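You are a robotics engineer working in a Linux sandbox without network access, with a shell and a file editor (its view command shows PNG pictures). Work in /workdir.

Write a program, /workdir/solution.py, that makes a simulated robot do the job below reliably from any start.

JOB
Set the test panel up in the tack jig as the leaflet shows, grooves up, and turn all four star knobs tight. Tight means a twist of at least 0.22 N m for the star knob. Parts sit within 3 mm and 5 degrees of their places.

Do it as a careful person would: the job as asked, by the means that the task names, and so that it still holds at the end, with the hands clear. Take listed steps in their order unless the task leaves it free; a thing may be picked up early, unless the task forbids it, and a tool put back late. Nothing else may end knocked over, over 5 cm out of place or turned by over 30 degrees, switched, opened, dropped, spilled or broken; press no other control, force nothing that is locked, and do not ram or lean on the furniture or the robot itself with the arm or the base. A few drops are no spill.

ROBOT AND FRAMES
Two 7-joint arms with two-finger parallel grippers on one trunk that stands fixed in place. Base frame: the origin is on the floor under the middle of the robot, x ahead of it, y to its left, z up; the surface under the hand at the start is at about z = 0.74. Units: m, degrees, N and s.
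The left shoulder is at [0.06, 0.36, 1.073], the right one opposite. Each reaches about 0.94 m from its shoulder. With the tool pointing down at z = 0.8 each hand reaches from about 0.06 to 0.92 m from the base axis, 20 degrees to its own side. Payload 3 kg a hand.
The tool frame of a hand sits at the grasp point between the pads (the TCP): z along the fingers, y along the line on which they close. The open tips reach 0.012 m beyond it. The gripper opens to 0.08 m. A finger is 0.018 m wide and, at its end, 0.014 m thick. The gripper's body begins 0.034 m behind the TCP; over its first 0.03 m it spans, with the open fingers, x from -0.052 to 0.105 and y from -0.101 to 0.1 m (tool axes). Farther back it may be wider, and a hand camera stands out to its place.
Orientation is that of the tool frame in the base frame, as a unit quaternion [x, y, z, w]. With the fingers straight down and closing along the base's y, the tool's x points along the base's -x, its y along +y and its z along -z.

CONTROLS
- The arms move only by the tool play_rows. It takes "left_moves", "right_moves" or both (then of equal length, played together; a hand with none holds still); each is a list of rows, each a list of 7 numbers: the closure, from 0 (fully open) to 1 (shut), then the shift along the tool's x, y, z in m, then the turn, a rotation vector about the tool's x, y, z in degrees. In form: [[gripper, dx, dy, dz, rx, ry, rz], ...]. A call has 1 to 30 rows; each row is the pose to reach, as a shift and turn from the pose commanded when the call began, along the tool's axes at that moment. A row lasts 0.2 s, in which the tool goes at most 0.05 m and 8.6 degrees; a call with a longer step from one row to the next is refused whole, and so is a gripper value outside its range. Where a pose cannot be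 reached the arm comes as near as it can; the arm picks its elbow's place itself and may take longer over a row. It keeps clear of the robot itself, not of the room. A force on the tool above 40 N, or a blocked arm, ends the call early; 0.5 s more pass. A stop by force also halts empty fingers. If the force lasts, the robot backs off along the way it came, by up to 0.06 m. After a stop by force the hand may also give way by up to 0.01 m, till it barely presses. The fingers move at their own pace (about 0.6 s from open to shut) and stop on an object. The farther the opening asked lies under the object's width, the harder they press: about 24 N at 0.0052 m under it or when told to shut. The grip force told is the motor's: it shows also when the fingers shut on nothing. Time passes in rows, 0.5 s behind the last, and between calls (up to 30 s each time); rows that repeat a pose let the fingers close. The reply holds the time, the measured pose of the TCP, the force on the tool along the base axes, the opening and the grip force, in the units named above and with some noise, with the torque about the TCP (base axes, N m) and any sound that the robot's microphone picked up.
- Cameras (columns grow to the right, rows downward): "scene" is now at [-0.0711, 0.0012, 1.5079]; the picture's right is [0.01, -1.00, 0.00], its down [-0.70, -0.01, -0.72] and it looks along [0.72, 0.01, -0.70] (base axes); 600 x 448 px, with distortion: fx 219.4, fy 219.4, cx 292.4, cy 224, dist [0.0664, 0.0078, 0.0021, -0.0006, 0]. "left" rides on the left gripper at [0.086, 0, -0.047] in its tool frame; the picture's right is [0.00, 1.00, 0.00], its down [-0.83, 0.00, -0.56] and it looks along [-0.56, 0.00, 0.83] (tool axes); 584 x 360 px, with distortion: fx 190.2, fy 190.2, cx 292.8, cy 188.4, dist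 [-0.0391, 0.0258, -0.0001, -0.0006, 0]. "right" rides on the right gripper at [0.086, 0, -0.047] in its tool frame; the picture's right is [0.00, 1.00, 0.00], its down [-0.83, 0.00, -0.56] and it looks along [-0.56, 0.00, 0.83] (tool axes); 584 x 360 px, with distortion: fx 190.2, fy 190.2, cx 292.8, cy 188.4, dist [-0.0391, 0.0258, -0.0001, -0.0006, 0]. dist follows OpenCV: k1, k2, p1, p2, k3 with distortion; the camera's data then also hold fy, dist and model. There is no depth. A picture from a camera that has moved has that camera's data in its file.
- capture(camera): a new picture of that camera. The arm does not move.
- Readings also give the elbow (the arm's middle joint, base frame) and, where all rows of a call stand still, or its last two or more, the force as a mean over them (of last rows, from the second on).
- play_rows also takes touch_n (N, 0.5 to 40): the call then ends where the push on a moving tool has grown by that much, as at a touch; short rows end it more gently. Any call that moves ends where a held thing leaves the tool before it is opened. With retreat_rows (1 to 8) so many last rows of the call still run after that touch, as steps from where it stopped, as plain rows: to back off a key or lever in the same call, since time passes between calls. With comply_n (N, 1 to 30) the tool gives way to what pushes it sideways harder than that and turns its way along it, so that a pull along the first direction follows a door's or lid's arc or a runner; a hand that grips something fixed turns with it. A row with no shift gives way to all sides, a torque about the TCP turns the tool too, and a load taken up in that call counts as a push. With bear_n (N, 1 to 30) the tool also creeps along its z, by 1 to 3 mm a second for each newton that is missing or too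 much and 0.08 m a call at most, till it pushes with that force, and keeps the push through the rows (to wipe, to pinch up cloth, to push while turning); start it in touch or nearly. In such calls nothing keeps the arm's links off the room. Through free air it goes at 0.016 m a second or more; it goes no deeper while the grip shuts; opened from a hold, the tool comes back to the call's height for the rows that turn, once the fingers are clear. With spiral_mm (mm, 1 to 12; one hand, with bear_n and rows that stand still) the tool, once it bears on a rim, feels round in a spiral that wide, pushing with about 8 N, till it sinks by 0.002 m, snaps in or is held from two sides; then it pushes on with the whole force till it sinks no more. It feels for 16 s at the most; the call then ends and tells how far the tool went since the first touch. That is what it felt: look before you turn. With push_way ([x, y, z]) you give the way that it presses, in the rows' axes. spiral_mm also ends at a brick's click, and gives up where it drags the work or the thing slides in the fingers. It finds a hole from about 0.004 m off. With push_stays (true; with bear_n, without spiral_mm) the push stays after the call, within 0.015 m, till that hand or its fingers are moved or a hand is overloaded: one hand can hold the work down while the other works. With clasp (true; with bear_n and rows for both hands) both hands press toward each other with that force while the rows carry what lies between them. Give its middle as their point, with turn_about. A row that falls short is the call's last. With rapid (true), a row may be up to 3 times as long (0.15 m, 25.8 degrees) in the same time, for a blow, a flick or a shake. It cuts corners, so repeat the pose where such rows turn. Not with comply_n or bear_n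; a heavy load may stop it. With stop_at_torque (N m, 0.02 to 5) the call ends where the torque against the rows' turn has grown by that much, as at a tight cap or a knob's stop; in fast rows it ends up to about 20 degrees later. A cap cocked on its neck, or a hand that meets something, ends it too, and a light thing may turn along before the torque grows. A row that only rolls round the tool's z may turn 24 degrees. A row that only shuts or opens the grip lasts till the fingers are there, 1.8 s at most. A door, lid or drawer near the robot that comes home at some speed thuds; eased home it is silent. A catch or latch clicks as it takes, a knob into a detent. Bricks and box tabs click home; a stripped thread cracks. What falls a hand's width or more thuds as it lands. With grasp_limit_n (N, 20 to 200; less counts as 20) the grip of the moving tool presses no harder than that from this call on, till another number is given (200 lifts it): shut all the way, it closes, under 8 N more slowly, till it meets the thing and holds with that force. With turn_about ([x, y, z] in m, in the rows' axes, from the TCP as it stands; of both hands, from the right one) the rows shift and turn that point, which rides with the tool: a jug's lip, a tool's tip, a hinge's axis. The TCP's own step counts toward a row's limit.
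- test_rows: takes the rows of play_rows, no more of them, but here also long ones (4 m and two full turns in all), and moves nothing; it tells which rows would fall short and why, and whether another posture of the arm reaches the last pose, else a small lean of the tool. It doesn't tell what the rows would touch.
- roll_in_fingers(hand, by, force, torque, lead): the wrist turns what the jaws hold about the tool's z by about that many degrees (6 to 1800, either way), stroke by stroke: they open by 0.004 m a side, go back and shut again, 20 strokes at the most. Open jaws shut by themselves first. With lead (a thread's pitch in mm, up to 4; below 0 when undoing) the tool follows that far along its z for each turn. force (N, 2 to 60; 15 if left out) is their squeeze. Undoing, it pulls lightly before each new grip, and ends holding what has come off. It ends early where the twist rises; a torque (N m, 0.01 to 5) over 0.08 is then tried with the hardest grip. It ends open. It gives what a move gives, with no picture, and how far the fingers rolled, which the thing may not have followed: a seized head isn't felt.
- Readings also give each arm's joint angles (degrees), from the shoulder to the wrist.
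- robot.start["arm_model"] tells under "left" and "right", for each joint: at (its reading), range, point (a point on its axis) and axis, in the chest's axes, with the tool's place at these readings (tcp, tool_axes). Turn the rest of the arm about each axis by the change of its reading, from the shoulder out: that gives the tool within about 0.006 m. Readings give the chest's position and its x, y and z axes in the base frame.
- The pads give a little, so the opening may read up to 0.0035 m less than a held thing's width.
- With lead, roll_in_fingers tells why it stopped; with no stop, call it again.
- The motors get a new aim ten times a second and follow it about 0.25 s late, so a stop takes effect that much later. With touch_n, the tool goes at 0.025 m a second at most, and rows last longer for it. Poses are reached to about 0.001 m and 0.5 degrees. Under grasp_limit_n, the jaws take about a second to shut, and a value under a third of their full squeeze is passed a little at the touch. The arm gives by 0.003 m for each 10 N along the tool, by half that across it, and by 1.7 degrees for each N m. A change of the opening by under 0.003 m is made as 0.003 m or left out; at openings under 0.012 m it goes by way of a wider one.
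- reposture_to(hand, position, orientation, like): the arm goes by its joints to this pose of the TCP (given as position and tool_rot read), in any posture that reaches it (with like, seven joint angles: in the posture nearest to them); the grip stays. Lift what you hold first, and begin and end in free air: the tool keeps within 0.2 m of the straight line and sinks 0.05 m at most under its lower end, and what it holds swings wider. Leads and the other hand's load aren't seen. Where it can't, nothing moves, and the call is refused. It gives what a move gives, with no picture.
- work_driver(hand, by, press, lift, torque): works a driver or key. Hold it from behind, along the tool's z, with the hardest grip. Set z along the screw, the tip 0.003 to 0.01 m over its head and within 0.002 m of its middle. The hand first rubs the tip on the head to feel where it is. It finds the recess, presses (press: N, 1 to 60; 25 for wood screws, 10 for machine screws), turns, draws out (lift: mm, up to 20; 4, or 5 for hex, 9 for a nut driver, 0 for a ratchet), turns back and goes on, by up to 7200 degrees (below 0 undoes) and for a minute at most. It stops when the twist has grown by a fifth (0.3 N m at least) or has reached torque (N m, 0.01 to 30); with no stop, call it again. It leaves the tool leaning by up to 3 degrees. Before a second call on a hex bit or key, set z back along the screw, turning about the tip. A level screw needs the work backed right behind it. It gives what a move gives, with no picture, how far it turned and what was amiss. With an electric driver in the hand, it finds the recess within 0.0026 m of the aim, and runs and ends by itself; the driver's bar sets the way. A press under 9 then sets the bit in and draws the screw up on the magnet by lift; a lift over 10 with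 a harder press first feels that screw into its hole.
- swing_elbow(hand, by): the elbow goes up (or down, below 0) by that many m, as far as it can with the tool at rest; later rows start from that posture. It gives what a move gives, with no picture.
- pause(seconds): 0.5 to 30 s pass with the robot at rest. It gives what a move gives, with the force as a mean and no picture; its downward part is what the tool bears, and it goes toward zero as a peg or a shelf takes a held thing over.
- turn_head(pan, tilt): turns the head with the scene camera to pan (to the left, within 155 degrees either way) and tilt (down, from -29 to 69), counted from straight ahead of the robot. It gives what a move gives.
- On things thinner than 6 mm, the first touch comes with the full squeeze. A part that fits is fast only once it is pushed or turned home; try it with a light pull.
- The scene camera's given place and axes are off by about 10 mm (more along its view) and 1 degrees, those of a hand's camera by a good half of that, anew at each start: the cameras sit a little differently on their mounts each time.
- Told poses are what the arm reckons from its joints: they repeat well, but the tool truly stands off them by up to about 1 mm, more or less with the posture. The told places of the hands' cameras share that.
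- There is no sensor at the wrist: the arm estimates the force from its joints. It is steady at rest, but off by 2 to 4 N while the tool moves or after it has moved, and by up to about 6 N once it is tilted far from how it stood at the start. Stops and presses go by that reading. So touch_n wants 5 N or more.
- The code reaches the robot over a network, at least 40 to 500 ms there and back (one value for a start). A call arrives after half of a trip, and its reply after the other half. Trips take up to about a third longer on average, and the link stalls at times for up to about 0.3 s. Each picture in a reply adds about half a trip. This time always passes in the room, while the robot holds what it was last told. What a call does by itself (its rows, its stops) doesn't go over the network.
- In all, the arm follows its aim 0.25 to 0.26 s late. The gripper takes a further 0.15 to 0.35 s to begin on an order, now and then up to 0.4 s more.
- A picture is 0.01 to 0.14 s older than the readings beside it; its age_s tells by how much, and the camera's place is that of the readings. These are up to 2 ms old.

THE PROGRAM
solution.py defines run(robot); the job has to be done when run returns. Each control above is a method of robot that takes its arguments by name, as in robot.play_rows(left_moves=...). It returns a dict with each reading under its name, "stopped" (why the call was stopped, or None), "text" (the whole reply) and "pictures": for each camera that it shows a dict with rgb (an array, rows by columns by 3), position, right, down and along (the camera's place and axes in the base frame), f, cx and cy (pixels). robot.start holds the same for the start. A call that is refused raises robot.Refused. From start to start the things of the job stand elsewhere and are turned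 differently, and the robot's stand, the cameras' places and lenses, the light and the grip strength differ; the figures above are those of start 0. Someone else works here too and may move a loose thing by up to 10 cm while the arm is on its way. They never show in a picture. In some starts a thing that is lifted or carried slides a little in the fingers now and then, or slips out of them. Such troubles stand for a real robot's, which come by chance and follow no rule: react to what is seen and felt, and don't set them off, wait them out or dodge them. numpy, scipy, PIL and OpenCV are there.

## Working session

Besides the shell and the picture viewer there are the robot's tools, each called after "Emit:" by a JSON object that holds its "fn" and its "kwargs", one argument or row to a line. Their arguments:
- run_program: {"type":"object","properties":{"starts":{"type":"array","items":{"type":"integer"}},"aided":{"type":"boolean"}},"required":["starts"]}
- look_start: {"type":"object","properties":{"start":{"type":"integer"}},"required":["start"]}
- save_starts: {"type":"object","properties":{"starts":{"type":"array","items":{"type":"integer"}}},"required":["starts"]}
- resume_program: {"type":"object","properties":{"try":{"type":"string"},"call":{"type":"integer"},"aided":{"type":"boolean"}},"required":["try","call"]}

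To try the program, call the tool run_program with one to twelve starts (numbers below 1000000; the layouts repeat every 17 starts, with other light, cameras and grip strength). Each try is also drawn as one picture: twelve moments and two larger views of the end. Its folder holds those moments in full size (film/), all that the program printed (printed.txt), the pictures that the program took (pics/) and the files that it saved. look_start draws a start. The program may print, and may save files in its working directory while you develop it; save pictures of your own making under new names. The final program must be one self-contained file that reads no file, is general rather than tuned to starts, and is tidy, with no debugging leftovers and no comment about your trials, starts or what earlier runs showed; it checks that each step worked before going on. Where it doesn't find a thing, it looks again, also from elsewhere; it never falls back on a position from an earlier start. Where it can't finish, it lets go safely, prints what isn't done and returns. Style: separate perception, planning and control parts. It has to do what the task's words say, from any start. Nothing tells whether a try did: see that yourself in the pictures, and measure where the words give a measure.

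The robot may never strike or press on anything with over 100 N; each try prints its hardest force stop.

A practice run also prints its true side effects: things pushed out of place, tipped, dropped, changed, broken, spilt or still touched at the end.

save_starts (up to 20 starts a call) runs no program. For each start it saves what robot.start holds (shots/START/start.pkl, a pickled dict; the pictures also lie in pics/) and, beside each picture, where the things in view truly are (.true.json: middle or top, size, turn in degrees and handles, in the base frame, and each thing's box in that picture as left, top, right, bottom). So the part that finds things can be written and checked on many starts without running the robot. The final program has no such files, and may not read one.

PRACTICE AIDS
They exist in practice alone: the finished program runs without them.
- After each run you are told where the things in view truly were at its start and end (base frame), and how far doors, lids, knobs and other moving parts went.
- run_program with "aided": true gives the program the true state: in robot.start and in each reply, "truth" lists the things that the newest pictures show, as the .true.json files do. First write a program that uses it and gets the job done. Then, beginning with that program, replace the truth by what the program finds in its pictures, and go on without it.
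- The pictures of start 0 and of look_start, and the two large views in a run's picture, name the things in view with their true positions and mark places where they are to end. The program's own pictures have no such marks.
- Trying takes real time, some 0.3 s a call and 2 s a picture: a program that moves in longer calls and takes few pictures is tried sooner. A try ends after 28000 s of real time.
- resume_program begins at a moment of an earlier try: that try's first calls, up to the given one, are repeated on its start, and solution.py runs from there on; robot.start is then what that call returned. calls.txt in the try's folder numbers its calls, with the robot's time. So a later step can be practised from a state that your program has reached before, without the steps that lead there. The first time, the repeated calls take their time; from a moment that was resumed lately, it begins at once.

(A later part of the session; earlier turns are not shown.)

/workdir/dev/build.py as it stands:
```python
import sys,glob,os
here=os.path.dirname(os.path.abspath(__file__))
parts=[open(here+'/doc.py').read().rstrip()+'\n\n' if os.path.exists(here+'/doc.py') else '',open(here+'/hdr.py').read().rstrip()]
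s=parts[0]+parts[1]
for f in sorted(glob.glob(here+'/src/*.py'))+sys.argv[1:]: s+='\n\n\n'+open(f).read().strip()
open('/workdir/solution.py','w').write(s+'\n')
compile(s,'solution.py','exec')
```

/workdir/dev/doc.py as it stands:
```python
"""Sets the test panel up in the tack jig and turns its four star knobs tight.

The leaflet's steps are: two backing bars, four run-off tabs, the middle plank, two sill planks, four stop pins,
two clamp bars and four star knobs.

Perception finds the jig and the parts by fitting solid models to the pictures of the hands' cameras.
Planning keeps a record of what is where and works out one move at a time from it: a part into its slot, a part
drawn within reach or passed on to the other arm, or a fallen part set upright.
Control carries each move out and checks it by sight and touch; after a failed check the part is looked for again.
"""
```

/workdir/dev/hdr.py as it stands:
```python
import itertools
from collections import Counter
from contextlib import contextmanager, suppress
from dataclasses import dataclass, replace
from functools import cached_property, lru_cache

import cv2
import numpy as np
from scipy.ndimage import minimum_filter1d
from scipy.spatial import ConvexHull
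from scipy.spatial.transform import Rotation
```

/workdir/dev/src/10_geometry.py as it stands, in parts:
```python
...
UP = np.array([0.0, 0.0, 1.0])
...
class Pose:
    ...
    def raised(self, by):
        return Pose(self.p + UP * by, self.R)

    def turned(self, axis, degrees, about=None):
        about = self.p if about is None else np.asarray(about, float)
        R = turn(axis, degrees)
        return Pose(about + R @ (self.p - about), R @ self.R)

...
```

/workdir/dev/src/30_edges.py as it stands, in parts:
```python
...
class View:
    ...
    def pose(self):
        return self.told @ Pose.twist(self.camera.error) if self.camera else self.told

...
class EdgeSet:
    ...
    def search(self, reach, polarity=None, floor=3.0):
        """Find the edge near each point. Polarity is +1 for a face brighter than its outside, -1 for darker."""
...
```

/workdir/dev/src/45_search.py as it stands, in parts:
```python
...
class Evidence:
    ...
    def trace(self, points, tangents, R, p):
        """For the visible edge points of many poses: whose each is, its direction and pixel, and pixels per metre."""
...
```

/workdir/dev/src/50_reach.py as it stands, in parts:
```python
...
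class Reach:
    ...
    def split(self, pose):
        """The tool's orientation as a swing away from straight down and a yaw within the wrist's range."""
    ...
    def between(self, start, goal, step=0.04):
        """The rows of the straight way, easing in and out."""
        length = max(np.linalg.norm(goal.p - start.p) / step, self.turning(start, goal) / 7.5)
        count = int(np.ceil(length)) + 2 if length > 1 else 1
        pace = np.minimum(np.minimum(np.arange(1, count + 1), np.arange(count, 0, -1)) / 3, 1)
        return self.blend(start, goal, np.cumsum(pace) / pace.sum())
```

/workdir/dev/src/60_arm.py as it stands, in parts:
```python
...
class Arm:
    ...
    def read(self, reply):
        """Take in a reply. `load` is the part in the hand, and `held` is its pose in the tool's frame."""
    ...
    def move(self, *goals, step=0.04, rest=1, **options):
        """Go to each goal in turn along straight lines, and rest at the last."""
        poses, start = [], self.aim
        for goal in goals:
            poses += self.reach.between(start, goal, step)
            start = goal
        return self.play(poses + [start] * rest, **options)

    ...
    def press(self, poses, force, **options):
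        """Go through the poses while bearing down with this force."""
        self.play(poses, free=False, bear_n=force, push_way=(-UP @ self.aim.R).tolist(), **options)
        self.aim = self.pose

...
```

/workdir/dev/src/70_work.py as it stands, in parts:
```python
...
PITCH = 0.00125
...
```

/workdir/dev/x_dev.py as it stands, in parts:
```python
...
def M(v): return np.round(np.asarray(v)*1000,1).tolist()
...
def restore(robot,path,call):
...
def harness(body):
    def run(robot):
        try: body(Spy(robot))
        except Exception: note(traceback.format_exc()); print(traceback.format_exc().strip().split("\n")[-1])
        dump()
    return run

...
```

```bash
cd /workdir/dev; awk -F'[][]' '$2>335 && $2<=404' /workdir/runs/041_start110/notes.txt | grep -v sits | cut -c1-150 | head -60; echo; awk -F'[][]' '$2>330 && $2<=481' /workdir/runs/041_start109/notes.txt | grep -v sits| cut -c1-150 | head -80
```

```text
[336]  dragged 0.29 [3.8, 3.3, 0.0] [0.0, 0.0, -0.6]
[337] SETBACK the clamp bar didn't come along
[345]   review star knob 0.66 [0.4, 0.7, 0.0] [0.0, 0.0, 1.1]
[345]   review pin rack 0.42 [1.1, -0.6, 0.0] [0.0, 0.0, -0.4]
[345]  search clamp bar [829.5, -279.0, 745.2] at [838.0, -274.1, 745.2] 0 0.61 true [-1.0, 1.1, 0.8] yaw 0.1 tilt 0
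[345] FIT the near clamp bar right 0.9 [0.0, 0.8, 15.4] lean 10 t=796
[348]  sight 0.97 [-0.1, 0.2, -0.0] [0.0, 0.0, -0.0] true [-0.9, 0.9, 0.8] yaw 0.1 tilt 0
[354]   slide -0.1 0.67
[354]  held [0.0, -0.3, 0.0] [-0.0, 0.0, 0.1] true [-0.6, 1.2, 1.5] yaw 0.1 tilt 0 open 0.0218
[356]   lower [0.2, 0.4, -0.3] [-0.8  2.2  2.4]
[359] FIT the far left star knob left 0.3 [0.0, 0.0, 25.0] lean 0 t=834
[363]  sight 0.75 [1.3, -0.7, -0.0] [0.0, 0.0, -0.2] true [1.0, -0.1, 0.8] yaw -29.7 tilt 0
[369]   slide 0.0
[369]  held [0.0, 0.0, 0.0] [0.0, 0.0, 0.0] true [-0.7, 0.8, 0.2] yaw -29.7 tilt 0 open 0.0342
[371]   lower [0.4, 0.1, 0.1] [-2.8 -0.5 -4.9]
[372]   roll 160 the grip shut on nothing [3.2, -1.1, 3.3]
[376] SETBACK the star knob came off its stud
[384]  search star knob [816.7, 149.7, 844.7] at [953.0, 151.1, 754.2] 53 0.32 true [0.0, -0.1, -0.2] yaw 17.1 tilt 53
[392]   closer star knob [953.0, 151.1, 754.2] at [953.0, 151.1, 754.2] 53 0.3 true [0.0, -0.1, -0.2] yaw 17.1 tilt 53
[392] MOVE star knob right 0.0 [651.1, -229.1, 752.2] tilt 0>0 lean 0>0 w 34.0 to [585.3, 49.6, 739.2] t=932
[395]  sight 0.68 [0.6, -0.1, -0.0] [0.0, 0.0, -0.0] true [301.6, 379.6, 1.8] yaw 19.4 tilt 53
[401]   slide -1.5
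[401]  held [0.0, 0.0, 0.0] [0.0, 0.0, 0.0] true [367.6, 100.7, -10.7] yaw -22.5 tilt 53 open 0.0342
[402]   set down 0.2
[404] FIT the far left star knob left 0.2 [0.0, 0.0, 25.0] lean 0 t=972

[338]   slide -0.1 0.67
[338]  held [0.0, 0.2, 0.0] [-0.0, 0.0, 0.1] true [-0.2, 0.4, -0.3] yaw -0.4 tilt 0 open 0.0218
[340]   lower [0.2, 0.1, -0.3] [-1.5 -2.2 -2.2]
[343] FIT the far left star knob left 0.2 [0.0, 0.0, 25.0] lean 0 t=950
[346]  sight 0.67 [3.1, -0.8, -0.0] [0.0, 0.0, -0.3] true [-1.8, 0.8, 0.5] yaw 29.9 tilt 0
[353]   slide 0.0
[353]  held [0.0, 0.0, 0.0] [0.0, 0.0, 0.0] true [-0.3, 0.3, 0.7] yaw -29.7 tilt 1 open 0.0338
[355]   lower [0.1, -1.3, 0.4] [ 0.8 -1.4 -0.3]
[356]   roll 1060  [-1.0, 1.6, -3.0]
[358]   roll 1800  [-1.1, 1.8, -5.9]
[361]   pull -0.4 [-1.   1.9 -1.8] 0.0338
[365] FIT the near left star knob left 0.4 [-0.5, 0.0, 26.1] lean -8 t=1134
[367]  sight 0.63 [1.6, 1.1, -0.0] [0.0, 0.0, -0.7] true [142.9, 303.4, 86.5] yaw -16.1 tilt 0
[373]   slide -1.0
[373]  held [-0.0, 0.0, 0.0] [0.0, 0.0, 0.0] true [120.0, 0.5, -21.9] yaw 28.5 tilt 0 open 0.0338
[375]   lower [-0.6, -0.9, 0.2] [-0.1 -0.4 -4.3]
[376]   roll 170 the grip shut on nothing [-1.5, 3.4, 0.6]
[380] SETBACK the star knob came off its stud
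[388]  search star knob [693.8, 149.5, 844.9] at [780.8, 94.2, 814.4] 90 0.21 true [35.2, 55.8, 24.6] yaw 16.7 tilt 0
[396]   closer star knob [780.8, 94.2, 814.4] at [780.8, 94.2, 814.4] 90 0.21 true [35.2, 55.8, 24.6] yaw 16.7 tilt 0
[396] DRAG star knob [790.6, 102.8, 814.4] [-24.5, -20.6, 0.0] lean -1 t=1243
[410]  search star knob [758.8, 74.0, 814.4] at [758.8, 74.0, 814.4] 90 0.2 true [57.2, 76.0, 24.6] yaw 16.7 tilt 0
[410] MOVE star knob right 3.6 [758.8, 74.0, 814.4] tilt 90>15 lean -20>55 w 40.0 to [630.4, -400.1, 741.8] t=1300
[421]   slide 1.0
[421]  held [0.0, 0.0, 0.0] [0.0, 0.0, 0.0] true [188.7, 548.7, 61.9] yaw 27.9 tilt 0 open 0.0389
[422]   set down 0.8
[432]   review star knob 0.71 [-0.2, 0.1, 0.0] [0.0, 0.0, -0.6]
[432]   review star knob 0.69 [0.4, 0.2, 0.0] [0.0, 0.0, 0.8]
[432]  search star knob [627.8, -398.7, 754.4] at [631.5, -400.3, 752.5] 0 0.41 true [184.5, 550.3, 86.5] yaw -29.3 tilt 0
[432] FIT the near left star knob right 0.5 [-0.5, 0.0, 26.1] lean -8 t=1377
[434]  sight 0.69 [0.1, -0.2, -0.0] [0.0, 0.0, -1.2] true [86.9, 530.8, 86.5] yaw -1.3 tilt 0
[441]   slide -1.0
[441]  held [0.0, 0.0, 0.0] [0.0, 0.0, 0.0] true [123.2, -0.0, -21.6] yaw 27.7 tilt 0 open 0.0338
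[443]   lower [0.2, 0.8, -0.3] [-0.6 -0.6  1.3]
[444]   roll 1030  [-0.3, -1.7, -1.2]
[446]   roll 1800  [-0.8, -1.0, -5.3]
[449]   pull -0.1 [-1.4  0.  -1.2] 0.0338
[453] FIT the far right star knob right 0.7 [-0.5, 0.0, 26.1] lean -8 t=1565
[455]  sight 0.66 [0.6, -0.8, -0.0] [0.0, 0.0, -0.2] true [173.5, 425.9, 86.5] yaw 29.1 tilt 0
[460] SETBACK the star knob slipped out of the fingers
[468]   review pin rack 0.58 [0.8, 0.7, 0.0] [0.0, 0.0, 0.1]
[468]  search star knob [641.9, -274.9, 772.8] at [641.7, -273.8, 752.5] 0 0.4 true [174.3, 423.8, 86.5] yaw 28.2 tilt 0
[468] FIT the far right star knob right 0.7 [-0.5, 0.0, 26.1] lean -8 t=1605
[470]  sight 0.7 [0.5, 0.1, -0.0] [0.0, 0.0, -0.7] true [174.2, 423.3, 86.5] yaw 28.8 tilt 0
[476]   slide 9.0
[476]  held [1.2, 0.0, 8.9] [0.0, 0.0, 0.0] true [-0.6, 199.8, -12.9] yaw 27.9 tilt 0 open 0.0334
[478]   lower [0.9, -0.1, 0.4] [ 1.   0.5 -0.5]
[480]   slide 0.5
[480]  held [0.0, 0.0, 0.0] [0.0, 0.0, 0.0] true [140.7, 281.0, 74.6] yaw 28.0 tilt 0 open 0.0334
[481]   set down 1.3
```

```bash
cd /workdir/dev; awk -F'[][]' '$2>=368 && $2<=376' /workdir/runs/041_start110/trace.txt | cut -c1-330; echo;  awk -F'[][]' '$2>=372 && $2<=377' /workdir/runs/041_start109/trace.txt | cut -c1-330; echo; cat x_exp.py | head -40; sed -n 370,373p /workdir/runs/041_start110/calls.txt | cut -c1-300
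```

```text
[368] t=860.0 play_rows left n=25 {} p=[817.2, 149.7, 872.2] F=[-0.8, -1.1, -0.4] T=[0.04, -0.49, 0.19] open=0.0342 grip=26.0 j=[10, 60, 10, 55, -10, 66, -41] stop=None []
[370] t=862.2 play_rows left n=5 {} p=[817.3, 149.4, 863.3] F=[-0.6, -1.2, -0.5] T=[0.37, -0.15, 0.06] open=0.0342 grip=26.0 j=[10, 61, 10, 55, -10, 65, -41] stop=None []
[371] t=863.7 play_rows left n=6 {'touch_n': 7} p=[816.7, 149.7, 856.5] F=[-2.8, -0.5, -4.9] T=[0.42, -0.16, 0.1] open=0.0342 grip=26.4 j=[10, 61, 10, 55, -10, 64, -41] stop=stopped in row 5 (left hand): the force on the tool changed by as much as was asked; the commanded pose now lies on the row's line, as far along as the tool
[372] t=886.4 roll_in_fingers left n=0 {'hand': 'left', 'by': 1800.0, 'force': 15, 'torque': 0.35, 'lead': 1.25} p=[819.9, 148.6, 859.8] F=[-1.0, -1.5, -1.9] T=[0.26, -0.13, 0.01] open=0.0 grip=20.7 j=[12, 62, 6, 53, -6, 66, -22] stop=the grip shut on nothing []
[373] t=887.3 play_rows left n=2 {} p=[819.9, 148.6, 859.8] F=[-1.0, -1.5, -2.0] T=[0.26, -0.14, 0.0] open=0.0 grip=20.2 j=[12, 62, 6, 53, -6, 66, -22] stop=None []
[374] t=888.7 play_rows left n=2 {} p=[819.9, 148.6, 859.8] F=[-1.0, -1.4, -2.1] T=[0.26, -0.13, 0.01] open=0.0502 grip=0.0 j=[12, 62, 6, 53, -6, 66, -22] stop=None []
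[375] t=890.7 play_rows left n=7 {} p=[819.8, 149.1, 919.3] F=[-1.2, -0.7, -0.5] T=[0.23, -0.42, -0.26] open=0.0502 grip=0.1 j=[12, 58, 6, 51, -5, 71, -23] stop=None []
[376] t=892.2 play_rows left n=5 {} p=[820.2, 148.7, 959.6] F=[-1.3, -0.6, -1.1] T=[0.08, -0.16, -0.1] open=0.0502 grip=0.0 j=[13, 56, 6, 48, -5, 76, -23] stop=None []

[372] t=1154.8 play_rows left n=23 {} p=[695.4, 150.3, 874.6] F=[-0.2, -1.7, -0.9] T=[0.12, 0.01, -0.06] open=0.0338 grip=42.7 j=[6, 33, 12, 105, -2, 37, -43] stop=None []
[374] t=1157.8 play_rows left n=5 {} p=[694.9, 151.1, 865.5] F=[-0.5, 0.0, 1.1] T=[0.03, -0.03, -0.09] open=0.0338 grip=42.4 j=[6, 34, 12, 105, -2, 36, -43] stop=None []
[375] t=1160.0 play_rows left n=6 {'touch_n': 7} p=[693.3, 150.4, 858.4] F=[-0.1, -0.4, -4.3] T=[-0.09, 0.01, -0.12] open=0.0338 grip=42.5 j=[6, 34, 12, 105, -2, 35, -43] stop=stopped in row 6 (left hand): the force on the tool changed by as much as was asked; the commanded pose now lies on the row's line, as far along as the to
[376] t=1184.8 roll_in_fingers left n=0 {'hand': 'left', 'by': 1800.0, 'force': 15, 'torque': 0.35, 'lead': 1.25} p=[691.8, 153.8, 859.0] F=[-0.7, 0.5, -0.2] T=[0.0, -0.02, -0.04] open=0.0 grip=0.2 j=[7, 34, 11, 106, -1, 35, -34] stop=the grip shut on nothing []
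[377] t=1186.1 play_rows left n=2 {} p=[691.8, 153.8, 859.0] F=[-0.7, 0.5, -0.2] T=[0.0, -0.02, -0.04] open=0.0 grip=0.0 j=[7, 34, 11, 106, -1, 35, -34] stop=None []

def body(robot):
    name,call,count=open('/workdir/dev/exp.txt').read().split()
    J=restore(robot,f'/workdir/runs/{name}/snaps.pkl',int(call))
    B=J.scout.bench; B.slots[:]=B.slots[:int(count)]
    J.fill_slots(B,Handler(J.crew,J.scout))
run=harness(body)
370 862.2 s play_rows
371 863.7 s play_rows
372 886.4 s roll_in_fingers
373 887.3 s play_rows
```

```bash
cd /workdir/runs; python - <<'EOF'
import glob,re,numpy as np
rows=[]
for f in sorted(glob.glob('0[34]*/notes.txt')):
    L=open(f).read().split('\n'); cur=None
    for i,l in enumerate(L):
        m=re.match(r'\[(\d+)\] FIT the (.*) star knob (\w+) .* lean (-?\d+)',l)
        if m: cur=[f.split('/')[0],m[2],m[3],int(m[4])]; first=True
        elif 'FIT' in l or 'tighten' in l: cur=None
        m=re.match(r'\[(\d+)\]   lower (\[.*?\]) (\[.*\])',l)
        if m and cur: low=eval(m[2]); F=m[3]
        m=re.match(r'\[(\d+)\]   roll (\d+) (.*?) ?(\[.*\])',l)
        if m and cur and first:
            first=False; rows.append((*cur,int(m[1]),int(m[2]),m[3][:20],eval(m[4]),low,F))
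print(len(rows))
for r in rows:
    if r[6].strip(): print(r)
import collections
g=collections.defaultdict(list)
for r in rows:
    if not r[6].strip(): g[r[1:4]].append(r[7]+[r[5]])
for k,v in sorted(g.items()):
    v=np.array(v); print(k,len(v),v.mean(0).round(1),v.std(0).round(1),np.abs(v).max(0))
EOF
```

```text
221
('030_start52', 'near right', 'right', 0, 446, 150, 'the grip shut on not', [0.0, 1.0, -3.6], [0.7, -0.1, 0.3], '[-1.   0.4 -1. ]')
('032_start53', 'far right', 'right', -8, 797, 60, 'the grip shut on not', [-0.4, 0.6, 4.1], [-0.0, -0.2, 0.8], '[ 2.2  3.5 -2.6]')
('037_start62', 'near left', 'left', 0, 460, 170, 'the grip shut on not', [-0.2, 4.4, 0.9], [-0.4, -2.2, -0.9], '[-0.4 -4.  -0.7]')
('039_start94', 'far left', 'left', -8, 365, 1008, 'it turns too hard, o', [-2.0, 1.5, 8.4], [0.2, -1.5, 0.9], '[ 2.2 -2.8  0.5]')
('041_start109', 'near left', 'left', -8, 376, 170, 'the grip shut on not', [-1.5, 3.4, 0.6], [-0.6, -0.9, 0.2], '[-0.1 -0.4 -4.3]')
('041_start110', 'far left', 'left', 0, 372, 160, 'the grip shut on not', [3.2, -1.1, 3.3], [0.4, 0.1, 0.1], '[-2.8 -0.5 -4.9]')
('041_start110', 'near left', 'right', -8, 446, 611, 'it turns too hard, o', [3.5, -6.3, 7.1], [-0.3, 0.7, 0.1], '[-0.3  1.9  3.4]')
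('far left', 'left', -8) 16 [-5.00e-01  1.10e+00 -2.30e+00  1.06e+03] [0.6 0.9 1.1 0. ] [   1.4    2.7    4.4 1060. ]
('far left', 'left', 0) 35 [-3.0000e-01  6.0000e-01 -3.4000e+00  1.0597e+03] [0.6 0.8 1.1 1.7] [   1.3    2.2    5.2 1060. ]
('far left', 'left', 8) 3 [ 4.0e-01  2.0e-01 -1.6e+00  1.0e+03] [0.6 0.4 1.1 0. ] [1.1e+00 6.0e-01 3.0e+00 1.0e+03]
('far right', 'right', -8) 54 [  1.1   1.1  -2.6 980.2] [0.8 0.6 1.4 1.3] [  3.    2.2   5.1 990. ]
('near left', 'left', -8) 8 [-4.000e-01  1.000e+00  1.000e+00  1.075e+03] [0.4 0.7 1.3 5. ] [9.00e-01 2.60e+00 3.20e+00 1.08e+03]
('near left', 'left', 0) 3 [-3.0000e-01  5.0000e-01 -3.0000e+00  1.0733e+03] [0.2 0.5 0.6 4.7] [5.00e-01 1.20e+00 3.80e+00 1.08e+03]
('near left', 'right', -8) 42 [-3.00e-01 -2.00e-01 -2.60e+00  1.03e+03] [0.6 0.8 1.7 0. ] [   1.3    1.7    5.8 1030. ]
('near right', 'left', -8) 1 [  -1.1    1.6   -1.3 1080. ] [0. 0. 0. 0.] [   1.1    1.6    1.3 1080. ]
('near right', 'left', 0) 2 [ 0.00e+00  1.00e-01 -2.60e+00  1.08e+03] [0.2 0.3 0.1 0. ] [2.00e-01 4.00e-01 2.70e+00 1.08e+03]
('near right', 'right', 0) 50 [-1.00e-01 -3.00e-01 -3.40e+00  1.05e+03] [0.3 0.5 0.8 0. ] [9.00e-01 1.40e+00 5.60e+00 1.05e+03]
```

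```bash
cd /workdir/dev; cat > /workdir/solution.py <<'EOF'
import numpy as np
def show(tag,r,robot,side='left'):
    c=robot.capture(camera=side)
    k=[t for t in c.get('truth',[]) if t['name']=='star knob']
    print(tag,r['time_s'],np.round(np.array(r[side+'_position'])*1000,1),r[side+'_force'],r[side+'_opening'],r.get('fingers rolled'),(r.get('stopped') or '')[:40],[(t['centre'],t['yaw'],t['tilt']) for t in k])
def run(robot):
    show('start',robot.start,robot)
    r=robot.roll_in_fingers(hand='left',by=1800.0,force=15,torque=0.35,lead=1.25)
    show('roll',r,robot); print(r['text'][-600:])
EOF
```

```text
(no output)
```

Emit:
{"fn": "resume_program", "kwargs": {
  "try": "041_start110",
  "call": 371,
  "aided": true
}}

```text
start 110: the program ran to its end; ended at 887 s after 3 calls; force stops 0; side effects: none; picture: runs/042_start110/film.png
truly, at the start (base frame, m): stop pin middle [0.76, -0.2, 0.77], turned -94.0 degrees; stop pin middle [0.756, -0.252, 0.77], turned -94.0 degrees; stop pin middle [0.753, -0.304, 0.77], turned -94.0 degrees; stop pin middle [0.75, -0.356, 0.77], turned -94.0 degrees; backing bar middle [0.56, 0.3, 0.747], turned -92.0 degrees; sill plank middle [0.925, 0.267, 0.759], turned -90.0 degrees; clamp bar middle [0.817, -0.24, 0.746], turned -90.0 degrees; backing bar middle [0.617, 0.292, 0.747], turned -86.0 degrees; sill plank middle [0.687, 0.365, 0.759], turned 84.0 degrees; clamp bar middle [0.915, -0.234, 0.746], turned -81.0 degrees; middle plank middle [0.815, 0.376, 0.751], turned -99.0 degrees; run-off tab middle [0.59, -0.038, 0.758], turned -92.0 degrees; run-off tab middle [0.585, -0.24, 0.758], turned -58.0 degrees; run-off tab middle [0.61, -0.294, 0.758], turned -91.0 degrees; run-off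 tab middle [0.616, -0.41, 0.758], turned -80.0 degrees; star knob middle [0.64, -0.153, 0.753], turned 15.0 degrees
truly, at the end (base frame, m): stop pin middle [0.671, 0.0, 0.768], turned 107.0 degrees; stop pin middle [0.671, 0.1, 0.768], turned 35.0 degrees; stop pin middle [0.839, 0.0, 0.768], turned 36.0 degrees; sill plank middle [0.803, 0.05, 0.794], turned -90.0 degrees; clamp bar middle [0.816, 0.05, 0.819], turned -90.0 degrees; sill plank middle [0.708, 0.049, 0.794], turned 90.0 degrees; clamp bar middle [0.694, 0.05, 0.819], turned -90.0 degrees; middle plank middle [0.755, 0.049, 0.786], turned -90.0 degrees; run-off tab middle [0.777, 0.145, 0.778], turned 90.0 degrees; run-off tab middle [0.733, 0.145, 0.778], turned 90.0 degrees; run-off tab middle [0.733, -0.046, 0.778], turned -90.0 degrees; run-off tab middle [0.777, -0.046, 0.778], turned 90.0 degrees; star knob middle [0.936, 0.358, 0.753], turned 12.0 degrees; star knob middle [0.651, -0.228, 0.753], turned 18.0 degrees; star knob middle [0.678, -0.306, 0.753], turned -10.0 degrees; star knob middle [0.671, -0.381, 0.753], turned -2.0 degrees
start 863.7 [816.8 149.8 856.9] [-2.8, -0.5, -4.9] 0.0342 None stopped in row 5 (left hand): the force  [([0.817, 0.15, 0.845], 120.0, 0)]
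roll 886.5 [818.7 149.4 858.6] [-1.1, -0.5, -1.3] 0.0 160.0 the grip shut on nothing [([0.936, 0.358, 0.753], 12.0, 0)]
 61.4, 5.9, 53.7, -5.5, 65.2, -22.5]
left_elbow: [0.368, 0.284, 1.152]
right_position: [0.6361, -0.5396, 0.9297]
right_tool_rot: [0.003, 1.0, -0.002, 0.0]
right_force: [0.7, -0.6, 0.8]
right_mean force: [0.73, -0.61, 0.75]
right_torque: [-0.08, 0.04, -0.14]
right_opening: 0.08
right_grip_force: 0.0
right_joint angles: [-8.3, 19.4, -9.4, 114.8, 4.1, 46.0, -19.7]
right_elbow: [0.2382, -0.4, 1.3439]
chest position: [0.0001, -0.0002, 1.0728]
chest axes: [[1.0, 0.0, 0.0], [0.0, 1.0, 0.0], [0.0, 0.0, 1.0]]
head pan, tilt: [1.9, 43.2]
fingers rolled: 160.0
strokes: 2
stopped: the grip shut on nothing
```

```bash
cd /workdir/dev; cat > /workdir/solution.py <<'EOF'
import numpy as np
def show(tag,r,robot,side='left'):
    c=robot.capture(camera=side)
    k=[t for t in c.get('truth',[]) if t['name']=='star knob']
    print(tag,r['time_s'],np.round(np.array(r[side+'_position'])*1000,1),r[side+'_force'],r[side+'_torque'],r[side+'_opening'],r.get('fingers rolled'),r.get('strokes'),(r.get('stopped') or '')[:40],[(t['centre'],t['yaw'],t['tilt']) for t in k][:1])
def run(robot):
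    show('start',robot.start,robot)
    for i in range(6):
        r=robot.roll_in_fingers(hand='left',by=50.0,force=15,torque=0.35,lead=1.25)
        show('roll',r,robot)
        if r[ 'left_opening']<0.01: break
EOF
```

```text
(no output)
```

Emit:
{"fn": "resume_program", "kwargs": {
  "try": "041_start110",
  "call": 371,
  "aided": true
}}

```text
start 110: the program ran to its end; ended at 873 s after 5 calls; force stops 0; side effects: none; picture: runs/043_start110/film.png
truly, at the start (base frame, m): stop pin middle [0.76, -0.2, 0.77], turned -94.0 degrees; stop pin middle [0.756, -0.252, 0.77], turned -94.0 degrees; stop pin middle [0.753, -0.304, 0.77], turned -94.0 degrees; stop pin middle [0.75, -0.356, 0.77], turned -94.0 degrees; backing bar middle [0.56, 0.3, 0.747], turned -92.0 degrees; sill plank middle [0.925, 0.267, 0.759], turned -90.0 degrees; clamp bar middle [0.817, -0.24, 0.746], turned -90.0 degrees; backing bar middle [0.617, 0.292, 0.747], turned -86.0 degrees; sill plank middle [0.687, 0.365, 0.759], turned 84.0 degrees; clamp bar middle [0.915, -0.234, 0.746], turned -81.0 degrees; middle plank middle [0.815, 0.376, 0.751], turned -99.0 degrees; run-off tab middle [0.59, -0.038, 0.758], turned -92.0 degrees; run-off tab middle [0.585, -0.24, 0.758], turned -58.0 degrees; run-off tab middle [0.61, -0.294, 0.758], turned -91.0 degrees; run-off tab middle [0.616, -0.41, 0.758], turned -80.0 degrees; star knob middle [0.64, -0.153, 0.753], turned 15.0 degrees
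truly, at the end (base frame, m): stop pin middle [0.839, 0.1, 0.768], turned -112.0 degrees; stop pin middle [0.671, 0.0, 0.768], turned 107.0 degrees; stop pin middle [0.671, 0.1, 0.768], turned 35.0 degrees; stop pin middle [0.839, 0.0, 0.768], turned 36.0 degrees; sill plank middle [0.803, 0.05, 0.794], turned -90.0 degrees; clamp bar middle [0.816, 0.05, 0.819], turned -90.0 degrees; sill plank middle [0.708, 0.049, 0.794], turned 90.0 degrees; clamp bar middle [0.694, 0.05, 0.819], turned -90.0 degrees; middle plank middle [0.756, 0.049, 0.786], turned -90.0 degrees; run-off tab middle [0.777, 0.145, 0.778], turned 90.0 degrees; run-off tab middle [0.733, 0.145, 0.778], turned 90.0 degrees; run-off tab middle [0.733, -0.046, 0.778], turned -90.0 degrees; run-off tab middle [0.777, -0.046, 0.778], turned 90.0 degrees; star knob middle [0.967, 0.212, 0.753], turned 69.0 degrees; star knob middle [0.651, -0.228, 0.753], turned 18.0 degrees; star knob middle [0.678, -0.306, 0.753], turned -10.0 degrees
start 863.7 [816.8 149.8 856.9] [-2.8, -0.5, -4.9] [0.42, -0.16, 0.1] 0.0342 None None stopped in row 5 (left hand): the force  [([0.817, 0.15, 0.845], 120.0, 0)]
roll 869.6 [819.  148.3 862.4] [-0.3, -0.8, -1.1] [0.57, -0.19, -0.22] 0.0522 50.0 1  [([0.832, 0.143, 0.835], 71.0, 86)]
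roll 872.5 [821.8 148.3 873.7] [-0.5, -1.6, -0.3] [0.36, -0.1, -0.12] 0.0 0.0 0 the grip shut on nothing [([0.967, 0.212, 0.753], 69.0, 180)]
```

```bash
cd /workdir/runs; cat > /tmp/reg.py <<'EOF'
import glob,re,numpy as np
X=[];Y=[];K=[]
for f in sorted(glob.glob('0[34]*/trace.txt')):
    L=open(f).read().split('\n')
    for i,l in enumerate(L):
        if 'roll_in' in l and "'by': 1800" in l and 'touch_n' in L[i-1]:
            g=lambda s,k: np.array(eval(re.search(k+r'=(\[.*?\])',s)[1]))
            p0,p1,F0,F1=g(L[i-1],' p'),g(l,' p'),g(L[i-1],' F'),g(l,' F')
            X.append(np.r_[F0,F1]);Y.append(p1-p0);K.append(('nothing' in l,'too hard' in l))
X=np.array(X);Y=np.array(Y);K=np.array(K);ok=~K.any(1)
print(len(X))
for a in range(3):
    print(a,'F0 mean/std',X[:,a].mean().round(2),X[:,a].std().round(2),'F1',X[ok,3+a].mean().round(2),X[ok,3+a].std().round(2),'corr drift/F0',np.corrcoef(X[ok,a],Y[ok,a])[0,1].round(2),'slope',np.polyfit(X[ok,a],Y[ok,a],1).round(2))
for lo,hi in((-9,-3),(-3,-2),(-2,-1),(-1,0),(0,1),(1,2),(2,3),(3,9)):
    m=(X[:,2]>=lo)&(X[:,2]<hi); print(lo,hi,m.sum(),Y[m&ok,2].mean().round(1),Y[m&ok,2].std().round(1),K[m].sum(0))
EOF
python /tmp/reg.py
```

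```text
221
0 F0 mean/std 0.56 2.01 F1 0.01 1.22 corr drift/F0 -0.05 slope [-0.02  0.1 ]
1 F0 mean/std -0.25 1.61 F1 -0.07 1.21 corr drift/F0 -0.17 slope [-0.1  0.4]
2 F0 mean/std 0.69 1.61 F1 -0.01 1.12 corr drift/F0 -0.08 slope [-0.08 -2.69]
-9 -3 4 -3.6 1.5 [2 0]
-3 -2 4 -2.7 1.0 [1 0]
-2 -1 14 -2.3 1.4 [0 0]
-1 0 43 -2.8 1.6 [2 0]
0 1 65 -2.4 1.6 [0 1]
1 2 52 -3.0 1.4 [0 0]
2 3 27 -3.2 1.5 [0 0]
3 9 12 -2.5 1.6 [0 1]
```

```bash
cd /workdir/dev; cat > x_exp2.py <<'EOF'

def show(tag,arm):
    c=arm.robot.capture(camera=arm.side)
    k=[t for t in c.get('truth',[]) if t['name']=='star knob']
    print(tag,M(arm.pose.p),arm.force,arm.torque,arm.opening,arm.stopped[:30],[(t['centre'],t['yaw'],t['tilt']) for t in k][:1])
def body(robot):
    J=restore(robot,'/workdir/runs/041_start110/snaps.pkl',359)
    arm=J.crew.arms['left']; arm.closure=1.0
    show('start',arm)
    for i in range(8):
        arm.move(arm.aim.turned(UP,-20,arm.aim.p).raised(-PITCH*20/360),rest=1,free=False)
        show(f'turn {20*(i+1)}',arm)
        low=arm.aim
        arm.move(low.raised(0.002), step=0.002, touch_n=8, free=False)
        show('  pull',arm)
        arm.move(low, step=0.002, free=False)
run=harness(body)
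EOF
python build.py x_dev.py x_exp2.py; grep -n "def turned" -A6 src/10_geometry.py; cat src/50_reach.py
```

```text
59:    def turned(self, axis, degrees, about=None):
60-        about = self.p if about is None else np.asarray(about, float)
61-        R = turn(axis, degrees)
62-        return Pose(about + R @ (self.p - about), R @ self.R)
63-
64-    def angle_to(self, other):
65-        return float(np.degrees(Rotation.from_matrix(self.R.T @ other.R).magnitude()))
# ======================================================================
# Planning: what an arm can reach
# ======================================================================

MAX_OPENING = 0.08
POINTING_DOWN = np.diag([-1.0, 1.0, -1.0])


def reading_pose(reply, side):
    return Pose(reply[side + "_position"], Rotation.from_quat(reply[side + "_tool_rot"]).as_matrix())


def hand_pose(position, yaw=0.0, lean=0.0):
    """The tool pointing down, turned about the vertical, then leant about its closing line toward its camera."""
    return Pose(position, turn(UP, yaw) @ turn((0, 1, 0), -lean) @ POINTING_DOWN)


class Reach:
    """The limits of one arm: how far its wrist gets from its shoulder, and how far its hand turns and bends."""

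    UPPER_ARM, FOREARM, FOREARM_SKEW = 0.3266, 0.3928, 12.1
    LEAST_SPARE, LEAST_DIP = 0.006, -0.05
    WRIST_BEHIND_TOOL, WRIST_OFF_AXIS = 0.207, 0.088
    ROLL_RANGE = (-200.0, 114.0)

    def __init__(self, start, side):
        self.shoulder = np.array(start["chest position"]) + start["arm_model"][side]["point"][0]
        self.sign = 1 if side == "left" else -1
        self.failed = []

    def wrist(self, pose):
        """From the shoulder to the middle of the wrist."""
        axis = pose.R[:, 2]
        offset = pose.p - self.WRIST_BEHIND_TOOL * axis - self.shoulder
        return offset - self.WRIST_OFF_AXIS * unit(offset - axis * (offset @ axis))

    def spare(self, pose):
        """Metres by which the arm is short of its full stretch."""
        return self.UPPER_ARM + self.FOREARM - float(np.linalg.norm(self.wrist(pose)))

    def dip(self, pose):
        """The sine of the angle by which the tool points below the forearm's line; above it the wrist would flip."""
        wrist = self.wrist(pose)
        length = np.linalg.norm(wrist)
        cosine = (length ** 2 + self.FOREARM ** 2 - self.UPPER_ARM ** 2) / (2 * length * self.FOREARM)
        slope = np.arcsin(wrist[2] / length) - np.arccos(np.clip(cosine, -1, 1)) - np.radians(self.FOREARM_SKEW)
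        return float(pose.R[:, 2] @ (unit(wrist * (1, 1, 0)) * np.sin(slope) - UP * np.cos(slope)))

    def roll(self, pose):
        """About what the last joint reads at this pose, with the elbow up."""
        x, y, _ = (unit(self.wrist(pose)) - 0.5 * UP) @ pose.R
        centre = np.mean(self.ROLL_RANGE)
        return centre + wrap(-self.sign * np.degrees(np.arctan2(y, -x)) - centre)

    def split(self, pose):
        """The tool's orientation as a swing away from straight down and a yaw within the wrist's range."""
        axis = np.cross(-UP, pose.R[:, 2])
        swing = unit(axis) * np.arctan2(np.linalg.norm(axis), -pose.R[2, 2])
        yaw = Pose(R=Rotation.from_rotvec(-swing).as_matrix() @ pose.R @ POINTING_DOWN).yaw
        x, y, _ = self.wrist(pose)
        about = self.sign * self.roll(pose) + np.degrees(np.arctan2(y, x))
        return swing, about + wrap(yaw - about)

    def allows(self, pose):
        low, high = self.ROLL_RANGE
        return self.spare(pose) > self.LEAST_SPARE and low < self.roll(pose) < high and self.dip(pose) > self.LEAST_DIP

    def effort(self, pose):
        """A cost for standing at this pose: near the stretch, near the wrist's limits, or where a move has failed."""
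        roll, leaning = self.roll(pose) - np.mean(self.ROLL_RANGE), 1 - pose.R[2, 2] ** 2
        offsets = [max(np.linalg.norm(pose.p - other.p) / 0.03, pose.angle_to(other) / 6) for other in self.failed]
        return (ramp(self.spare(pose), 0.035, 0.006) ** 2 + (0.3 + 2 * leaning) * (roll / 150) ** 4
                + ramp(self.dip(pose), 0.25, self.LEAST_DIP) + ramp(np.array(offsets), 2.5, 0.5).sum())

    def drawn_in(self, pose, spare):
        """The pose, moved level toward the shoulder till the arm has this much to spare."""
        way = unit((self.shoulder - pose.p) * (1, 1, 0))
        for _ in range(4):
            pose = pose.shifted(way * max(spare - self.spare(pose), 0))
        return pose

    def bearing(self, point):
        return float(np.degrees(np.arctan2(*(point - self.shoulder)[1::-1])))

    def blend(self, start, goal, shares):
        """Poses at these shares of the straight way, with the hand turning the way its wrist allows."""
        (swing_a, yaw_a), (swing_b, yaw_b) = self.split(start), self.split(goal)
        return [Pose(start.p + (goal.p - start.p) * t,
                     Rotation.from_rotvec(swing_a + (swing_b - swing_a) * t).as_matrix()
                     @ turn(UP, yaw_a + (yaw_b - yaw_a) * t) @ POINTING_DOWN) for t in shares]

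    def turning(self, start, goal):
        (swing_a, yaw_a), (swing_b, yaw_b) = self.split(start), self.split(goal)
        return abs(yaw_b - yaw_a) + np.degrees(np.linalg.norm(swing_b - swing_a))

    def between(self, start, goal, step=0.04):
        """The rows of the straight way, easing in and out."""
        length = max(np.linalg.norm(goal.p - start.p) / step, self.turning(start, goal) / 7.5)
        count = int(np.ceil(length)) + 2 if length > 1 else 1
        pace = np.minimum(np.minimum(np.arange(1, count + 1), np.arange(count, 0, -1)) / 3, 1)
        return self.blend(start, goal, np.cumsum(pace) / pace.sum())
```

Emit:
{"fn": "resume_program", "kwargs": {
  "try": "041_start110",
  "call": 371,
  "aided": true
}}

```text
start 110: the program ran to its end; ended at 905 s after 41 calls; force stops 0; side effects: tj knob0 is still touched; picture: runs/044_start110/film.png
truly, at the start (base frame, m): stop pin middle [0.76, -0.2, 0.77], turned -94.0 degrees; stop pin middle [0.756, -0.252, 0.77], turned -94.0 degrees; stop pin middle [0.753, -0.304, 0.77], turned -94.0 degrees; stop pin middle [0.75, -0.356, 0.77], turned -94.0 degrees; backing bar middle [0.56, 0.3, 0.747], turned -92.0 degrees; sill plank middle [0.925, 0.267, 0.759], turned -90.0 degrees; clamp bar middle [0.817, -0.24, 0.746], turned -90.0 degrees; backing bar middle [0.617, 0.292, 0.747], turned -86.0 degrees; sill plank middle [0.687, 0.365, 0.759], turned 84.0 degrees; clamp bar middle [0.915, -0.234, 0.746], turned -81.0 degrees; middle plank middle [0.815, 0.376, 0.751], turned -99.0 degrees; run-off tab middle [0.59, -0.038, 0.758], turned -92.0 degrees; run-off tab middle [0.585, -0.24, 0.758], turned -58.0 degrees; run-off tab middle [0.61, -0.294, 0.758], turned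 -91.0 degrees; run-off tab middle [0.616, -0.41, 0.758], turned -80.0 degrees; star knob middle [0.64, -0.153, 0.753], turned 15.0 degrees
truly, at the end (base frame, m): stop pin middle [0.839, 0.1, 0.768], turned -112.0 degrees; stop pin middle [0.671, 0.0, 0.768], turned 107.0 degrees; stop pin middle [0.671, 0.1, 0.768], turned 35.0 degrees; stop pin middle [0.839, 0.0, 0.768], turned 36.0 degrees; sill plank middle [0.803, 0.05, 0.794], turned -90.0 degrees; clamp bar middle [0.816, 0.05, 0.819], turned -90.0 degrees; sill plank middle [0.708, 0.049, 0.794], turned 90.0 degrees; clamp bar middle [0.694, 0.05, 0.819], turned -90.0 degrees; middle plank middle [0.756, 0.049, 0.786], turned -90.0 degrees; run-off tab middle [0.777, 0.145, 0.778], turned 90.0 degrees; run-off tab middle [0.733, 0.145, 0.778], turned 90.0 degrees; run-off tab middle [0.733, -0.046, 0.778], turned -90.0 degrees; run-off tab middle [0.777, -0.046, 0.778], turned 90.0 degrees; star knob middle [0.817, 0.15, 0.845], turned -40.0 degrees; star knob middle [0.651, -0.228, 0.753], turned 18.0 degrees; star knob middle [0.678, -0.306, 0.753], turned -10.0 degrees
start [816.8, 149.8, 856.9] [-2.8 -0.5 -4.9] [ 0.42 -0.16  0.1 ] 0.0342 stopped in row 5 (left hand):  [([0.817, 0.15, 0.845], 120.0, 0)]
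turn 20 [816.8, 149.5, 858.5] [-2.4 -0.5 -0.9] [ 0.39 -0.29 -0.12] 0.0342  [([0.817, 0.15, 0.847], 100.0, 1)]
  pull [816.9, 149.5, 860.8] [-2.1 -0.2 -1.4] [ 0.29 -0.21 -0.18] 0.0342  [([0.817, 0.15, 0.849], 100.0, 1)]
turn 40 [817.5, 149.3, 859.1] [-1.8 -0.3  0.1] [ 0.18 -0.41 -0.05] 0.0342  [([0.818, 0.15, 0.848], 80.0, 0)]
  pull [817.3, 149.3, 860.0] [-1.4 -0.7 -1.1] [ 0.18 -0.34 -0.14] 0.0342  [([0.817, 0.15, 0.849], 80.0, 0)]
turn 60 [816.1, 149.8, 856.7] [-7.8  0.3 -1.5] [ 0.26 -0.38 -0.05] 0.0342  [([0.817, 0.15, 0.845], 60.0, 0)]
  pull [816.1, 149.8, 856.7] [-9.7  1.6 -4.6] [ 0.27 -0.27 -0.11] 0.0342  [([0.817, 0.15, 0.845], 60.0, 0)]
turn 80 [815.9, 149.9, 856.6] [-11.9   4.2  -0.9] [-0.02 -0.06  0.19] 0.0342  [([0.817, 0.15, 0.845], 40.0, 0)]
  pull [815.9, 149.9, 856.6] [-3.1  0.  -8.4] [ 0.13 -0.11  0.16] 0.0342  [([0.817, 0.15, 0.845], 40.0, 0)]
turn 100 [815.8, 150.1, 856.5] [-9.8  3.  -2. ] [ 0.55 -0.24  0.  ] 0.0342  [([0.817, 0.15, 0.845], 20.0, 0)]
  pull [815.8, 150.1, 856.5] [-6.1  1.8 -6.3] [ 0.54 -0.27  0.  ] 0.0342  [([0.817, 0.15, 0.845], 20.0, 0)]
turn 120 [815.7, 150.3, 856.4] [-6.8  1.1 -3.1] [ 0.4 -0.2  0. ] 0.0342  [([0.816, 0.15, 0.845], 0.0, 0)]
  pull [815.7, 150.3, 856.4] [-5.2  0.5 -6.4] [ 0.41 -0.23  0.  ] 0.0342  [([0.816, 0.15, 0.845], 0.0, 0)]
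turn 140 [815.9, 150.4, 856.5] [-6.2  0.8 -3.9] [ 0.29 -0.2   0.14] 0.0342  [([0.817, 0.15, 0.845], -20.0, 0)]
  pull [815.9, 150.4, 856.5] [-4.9  0.8 -7. ] [ 0.31 -0.21  0.13] 0.0342  [([0.817, 0.15, 0.845], -20.0, 0)]
turn 160 [816.0, 150.5, 856.4] [-11.2   2.6  -1.5] [ 0.15 -0.48 -0.07] 0.0342  [([0.817, 0.15, 0.845], -40.0, 0)]
  pull [816.0, 150.5, 856.4] [-9.6  2.8 -4.7] [ 0.13 -0.39 -0.08] 0.0342  [([0.817, 0.15, 0.845], -40.0, 0)]
```

```bash
cd /workdir/dev; cat > x_exp2.py <<'EOF'

def show(tag,arm):
    c=arm.robot.capture(camera=arm.side)
    k=[t for t in c.get('truth',[]) if t['name']=='star knob']
    print(tag,M(arm.pose.p),arm.force,arm.opening,arm.stopped[:30],[(t['centre'],t['yaw'],t['tilt']) for t in k][:1])
def body(robot):
    J=restore(robot,'/workdir/runs/041_start110/snaps.pkl',359)
    arm=J.crew.arms['left']; arm.closure=1.0
    show('start',arm)
    for a,b in ((35,-15),(0,-15),(0,-15),(0,-15),(0,-15),(0,-15),(0,-15)):
        start=arm.aim
        way=[start]*3+arm.reach.between(start,start.turned(UP,a))+arm.reach.between(start.turned(UP,a),start.turned(UP,a+b))
        arm.press(way+way[-1:],8)
        show(f'turn {a} {b}',arm)
        low=arm.aim
        arm.move(low.raised(0.003), step=0.002, touch_n=10, free=False)
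        show('  pull',arm)
        if arm.pose.p[2]-low.p[2]<0.001: break
        arm.move(low, step=0.002, free=False)
run=harness(body)
EOF
python build.py x_dev.py x_exp2.py
```

```text
(no output)
```

Emit:
{"fn": "resume_program", "kwargs": {
  "try": "041_start110",
  "call": 371,
  "aided": true
}}

```text
start 110: the program ran to its end; ended at 869 s after 5 calls; force stops 0; side effects: tj knob0 is still touched; picture: runs/045_start110/film.png
truly, at the start (base frame, m): stop pin middle [0.76, -0.2, 0.77], turned -94.0 degrees; stop pin middle [0.756, -0.252, 0.77], turned -94.0 degrees; stop pin middle [0.753, -0.304, 0.77], turned -94.0 degrees; stop pin middle [0.75, -0.356, 0.77], turned -94.0 degrees; backing bar middle [0.56, 0.3, 0.747], turned -92.0 degrees; sill plank middle [0.925, 0.267, 0.759], turned -90.0 degrees; clamp bar middle [0.817, -0.24, 0.746], turned -90.0 degrees; backing bar middle [0.617, 0.292, 0.747], turned -86.0 degrees; sill plank middle [0.687, 0.365, 0.759], turned 84.0 degrees; clamp bar middle [0.915, -0.234, 0.746], turned -81.0 degrees; middle plank middle [0.815, 0.376, 0.751], turned -99.0 degrees; run-off tab middle [0.59, -0.038, 0.758], turned -92.0 degrees; run-off tab middle [0.585, -0.24, 0.758], turned -58.0 degrees; run-off tab middle [0.61, -0.294, 0.758], turned -91.0 degrees; run-off tab middle [0.616, -0.41, 0.758], turned -80.0 degrees; star knob middle [0.64, -0.153, 0.753], turned 15.0 degrees
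truly, at the end (base frame, m): stop pin middle [0.671, 0.0, 0.768], turned 107.0 degrees; stop pin middle [0.671, 0.1, 0.768], turned 35.0 degrees; stop pin middle [0.839, 0.0, 0.768], turned 36.0 degrees; sill plank middle [0.803, 0.05, 0.794], turned -90.0 degrees; clamp bar middle [0.816, 0.05, 0.819], turned -90.0 degrees; sill plank middle [0.708, 0.049, 0.794], turned 90.0 degrees; clamp bar middle [0.694, 0.05, 0.819], turned -90.0 degrees; middle plank middle [0.756, 0.049, 0.786], turned -90.0 degrees; run-off tab middle [0.777, 0.145, 0.778], turned 90.0 degrees; run-off tab middle [0.733, 0.145, 0.778], turned 90.0 degrees; run-off tab middle [0.733, -0.046, 0.778], turned -90.0 degrees; run-off tab middle [0.777, -0.046, 0.778], turned 90.0 degrees; star knob middle [0.817, 0.15, 0.845], turned 140.0 degrees; star knob middle [0.651, -0.228, 0.753], turned 18.0 degrees; star knob middle [0.678, -0.306, 0.753], turned -10.0 degrees; star knob middle [0.671, -0.381, 0.753], turned -2.0 degrees
start [816.8, 149.8, 856.9] [-2.8 -0.5 -4.9] 0.0342 stopped in row 5 (left hand):  [([0.817, 0.15, 0.845], 120.0, 0)]
turn 35 -15 [817.0, 149.9, 856.8] [-7.3  0.7  6.5] 0.0342  [([0.817, 0.15, 0.845], 140.0, 0)]
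  pull [817.0, 149.9, 856.8] [-6.   1.7  3.9] 0.0342  [([0.817, 0.15, 0.845], 140.0, 0)]
```

```bash
cd /workdir/dev; cat > x_exp2.py <<'EOF'

def show(tag,arm):
    c=arm.robot.capture(camera=arm.side)
    k=[t for t in c.get('truth',[]) if t['name']=='star knob']
    print(tag,M(arm.pose.p),arm.force,arm.opening,arm.stopped[:30],[(t['centre'],t['yaw'],t['tilt']) for t in k][:1])
def body(robot):
    J=restore(robot,'/workdir/runs/041_start110/snaps.pkl',359)
    arm=J.crew.arms['left']; arm.closure=1.0
    show('start',arm)
    low=arm.aim
    for a,b in ((35,-5),(0,-10),(0,-10),(0,-10),(0,-10),(0,-10),(0,-10),(0,-15),(0,-15)):
        start=low.raised(-0.002)
        arm.move(start,start.turned(UP,a),start.turned(UP,a+b),rest=2,free=False)
        show(f'turn {a} {b}',arm)
        low=low.turned(UP,a+b)
        arm.move(low.raised(0.002), step=0.002, rest=2,free=False)
        show('  pull',arm)
        if arm.pose.p[2]-low.p[2]<0.001: break
run=harness(body)
EOF
python build.py x_dev.py x_exp2.py
```

```text
(no output)
```

Emit:
{"fn": "resume_program", "kwargs": {
  "try": "041_start110",
  "call": 371,
  "aided": true
}}

```text
start 110: the program ran to its end; ended at 877 s after 13 calls; force stops 0; side effects: tj knob0 is still touched; picture: runs/046_start110/film.png
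truly, at the start (base frame, m): stop pin middle [0.76, -0.2, 0.77], turned -94.0 degrees; stop pin middle [0.756, -0.252, 0.77], turned -94.0 degrees; stop pin middle [0.753, -0.304, 0.77], turned -94.0 degrees; stop pin middle [0.75, -0.356, 0.77], turned -94.0 degrees; backing bar middle [0.56, 0.3, 0.747], turned -92.0 degrees; sill plank middle [0.925, 0.267, 0.759], turned -90.0 degrees; clamp bar middle [0.817, -0.24, 0.746], turned -90.0 degrees; backing bar middle [0.617, 0.292, 0.747], turned -86.0 degrees; sill plank middle [0.687, 0.365, 0.759], turned 84.0 degrees; clamp bar middle [0.915, -0.234, 0.746], turned -81.0 degrees; middle plank middle [0.815, 0.376, 0.751], turned -99.0 degrees; run-off tab middle [0.59, -0.038, 0.758], turned -92.0 degrees; run-off tab middle [0.585, -0.24, 0.758], turned -58.0 degrees; run-off tab middle [0.61, -0.294, 0.758], turned -91.0 degrees; run-off tab middle [0.616, -0.41, 0.758], turned -80.0 degrees; star knob middle [0.64, -0.153, 0.753], turned 15.0 degrees
truly, at the end (base frame, m): stop pin middle [0.671, 0.0, 0.768], turned 107.0 degrees; stop pin middle [0.671, 0.1, 0.768], turned 35.0 degrees; stop pin middle [0.839, 0.0, 0.768], turned 36.0 degrees; sill plank middle [0.803, 0.05, 0.794], turned -90.0 degrees; clamp bar middle [0.816, 0.05, 0.819], turned -90.0 degrees; sill plank middle [0.708, 0.049, 0.794], turned 90.0 degrees; clamp bar middle [0.694, 0.05, 0.819], turned -90.0 degrees; middle plank middle [0.756, 0.049, 0.786], turned -90.0 degrees; run-off tab middle [0.777, 0.145, 0.778], turned 90.0 degrees; run-off tab middle [0.733, 0.145, 0.778], turned 90.0 degrees; run-off tab middle [0.733, -0.046, 0.778], turned -90.0 degrees; run-off tab middle [0.777, -0.046, 0.778], turned 90.0 degrees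; star knob middle [0.817, 0.15, 0.845], turned 130.0 degrees; star knob middle [0.651, -0.228, 0.753], turned 18.0 degrees; star knob middle [0.678, -0.306, 0.753], turned -10.0 degrees; star knob middle [0.671, -0.381, 0.753], turned -2.0 degrees
start [816.8, 149.8, 856.9] [-2.8 -0.5 -4.9] 0.0342 stopped in row 5 (left hand):  [([0.817, 0.15, 0.845], 120.0, 0)]
turn 35 -5 [817.1, 149.5, 857.0] [-0.7 -0.3 -0.2] 0.0342  [([0.817, 0.15, 0.846], 150.0, 1)]
  pull [817.1, 149.6, 860.1] [-0.9 -0.9 -1.4] 0.0342  [([0.817, 0.15, 0.849], 150.0, 1)]
turn 0 -10 [817.2, 149.4, 856.9] [-1.4 -1.7 -0.2] 0.0342  [([0.817, 0.15, 0.846], 140.0, 1)]
  pull [817.1, 149.4, 860.4] [-1.3 -2.2 -0.7] 0.0342  [([0.817, 0.15, 0.849], 140.0, 1)]
turn 0 -10 [816.5, 149.7, 856.8] [-1.8  1.9 -0.6] 0.0342  [([0.817, 0.15, 0.845], 130.0, 0)]
  pull [816.5, 149.7, 856.8] [ 1.   1.5 -7.2] 0.0342  [([0.817, 0.15, 0.845], 130.0, 0)]
```

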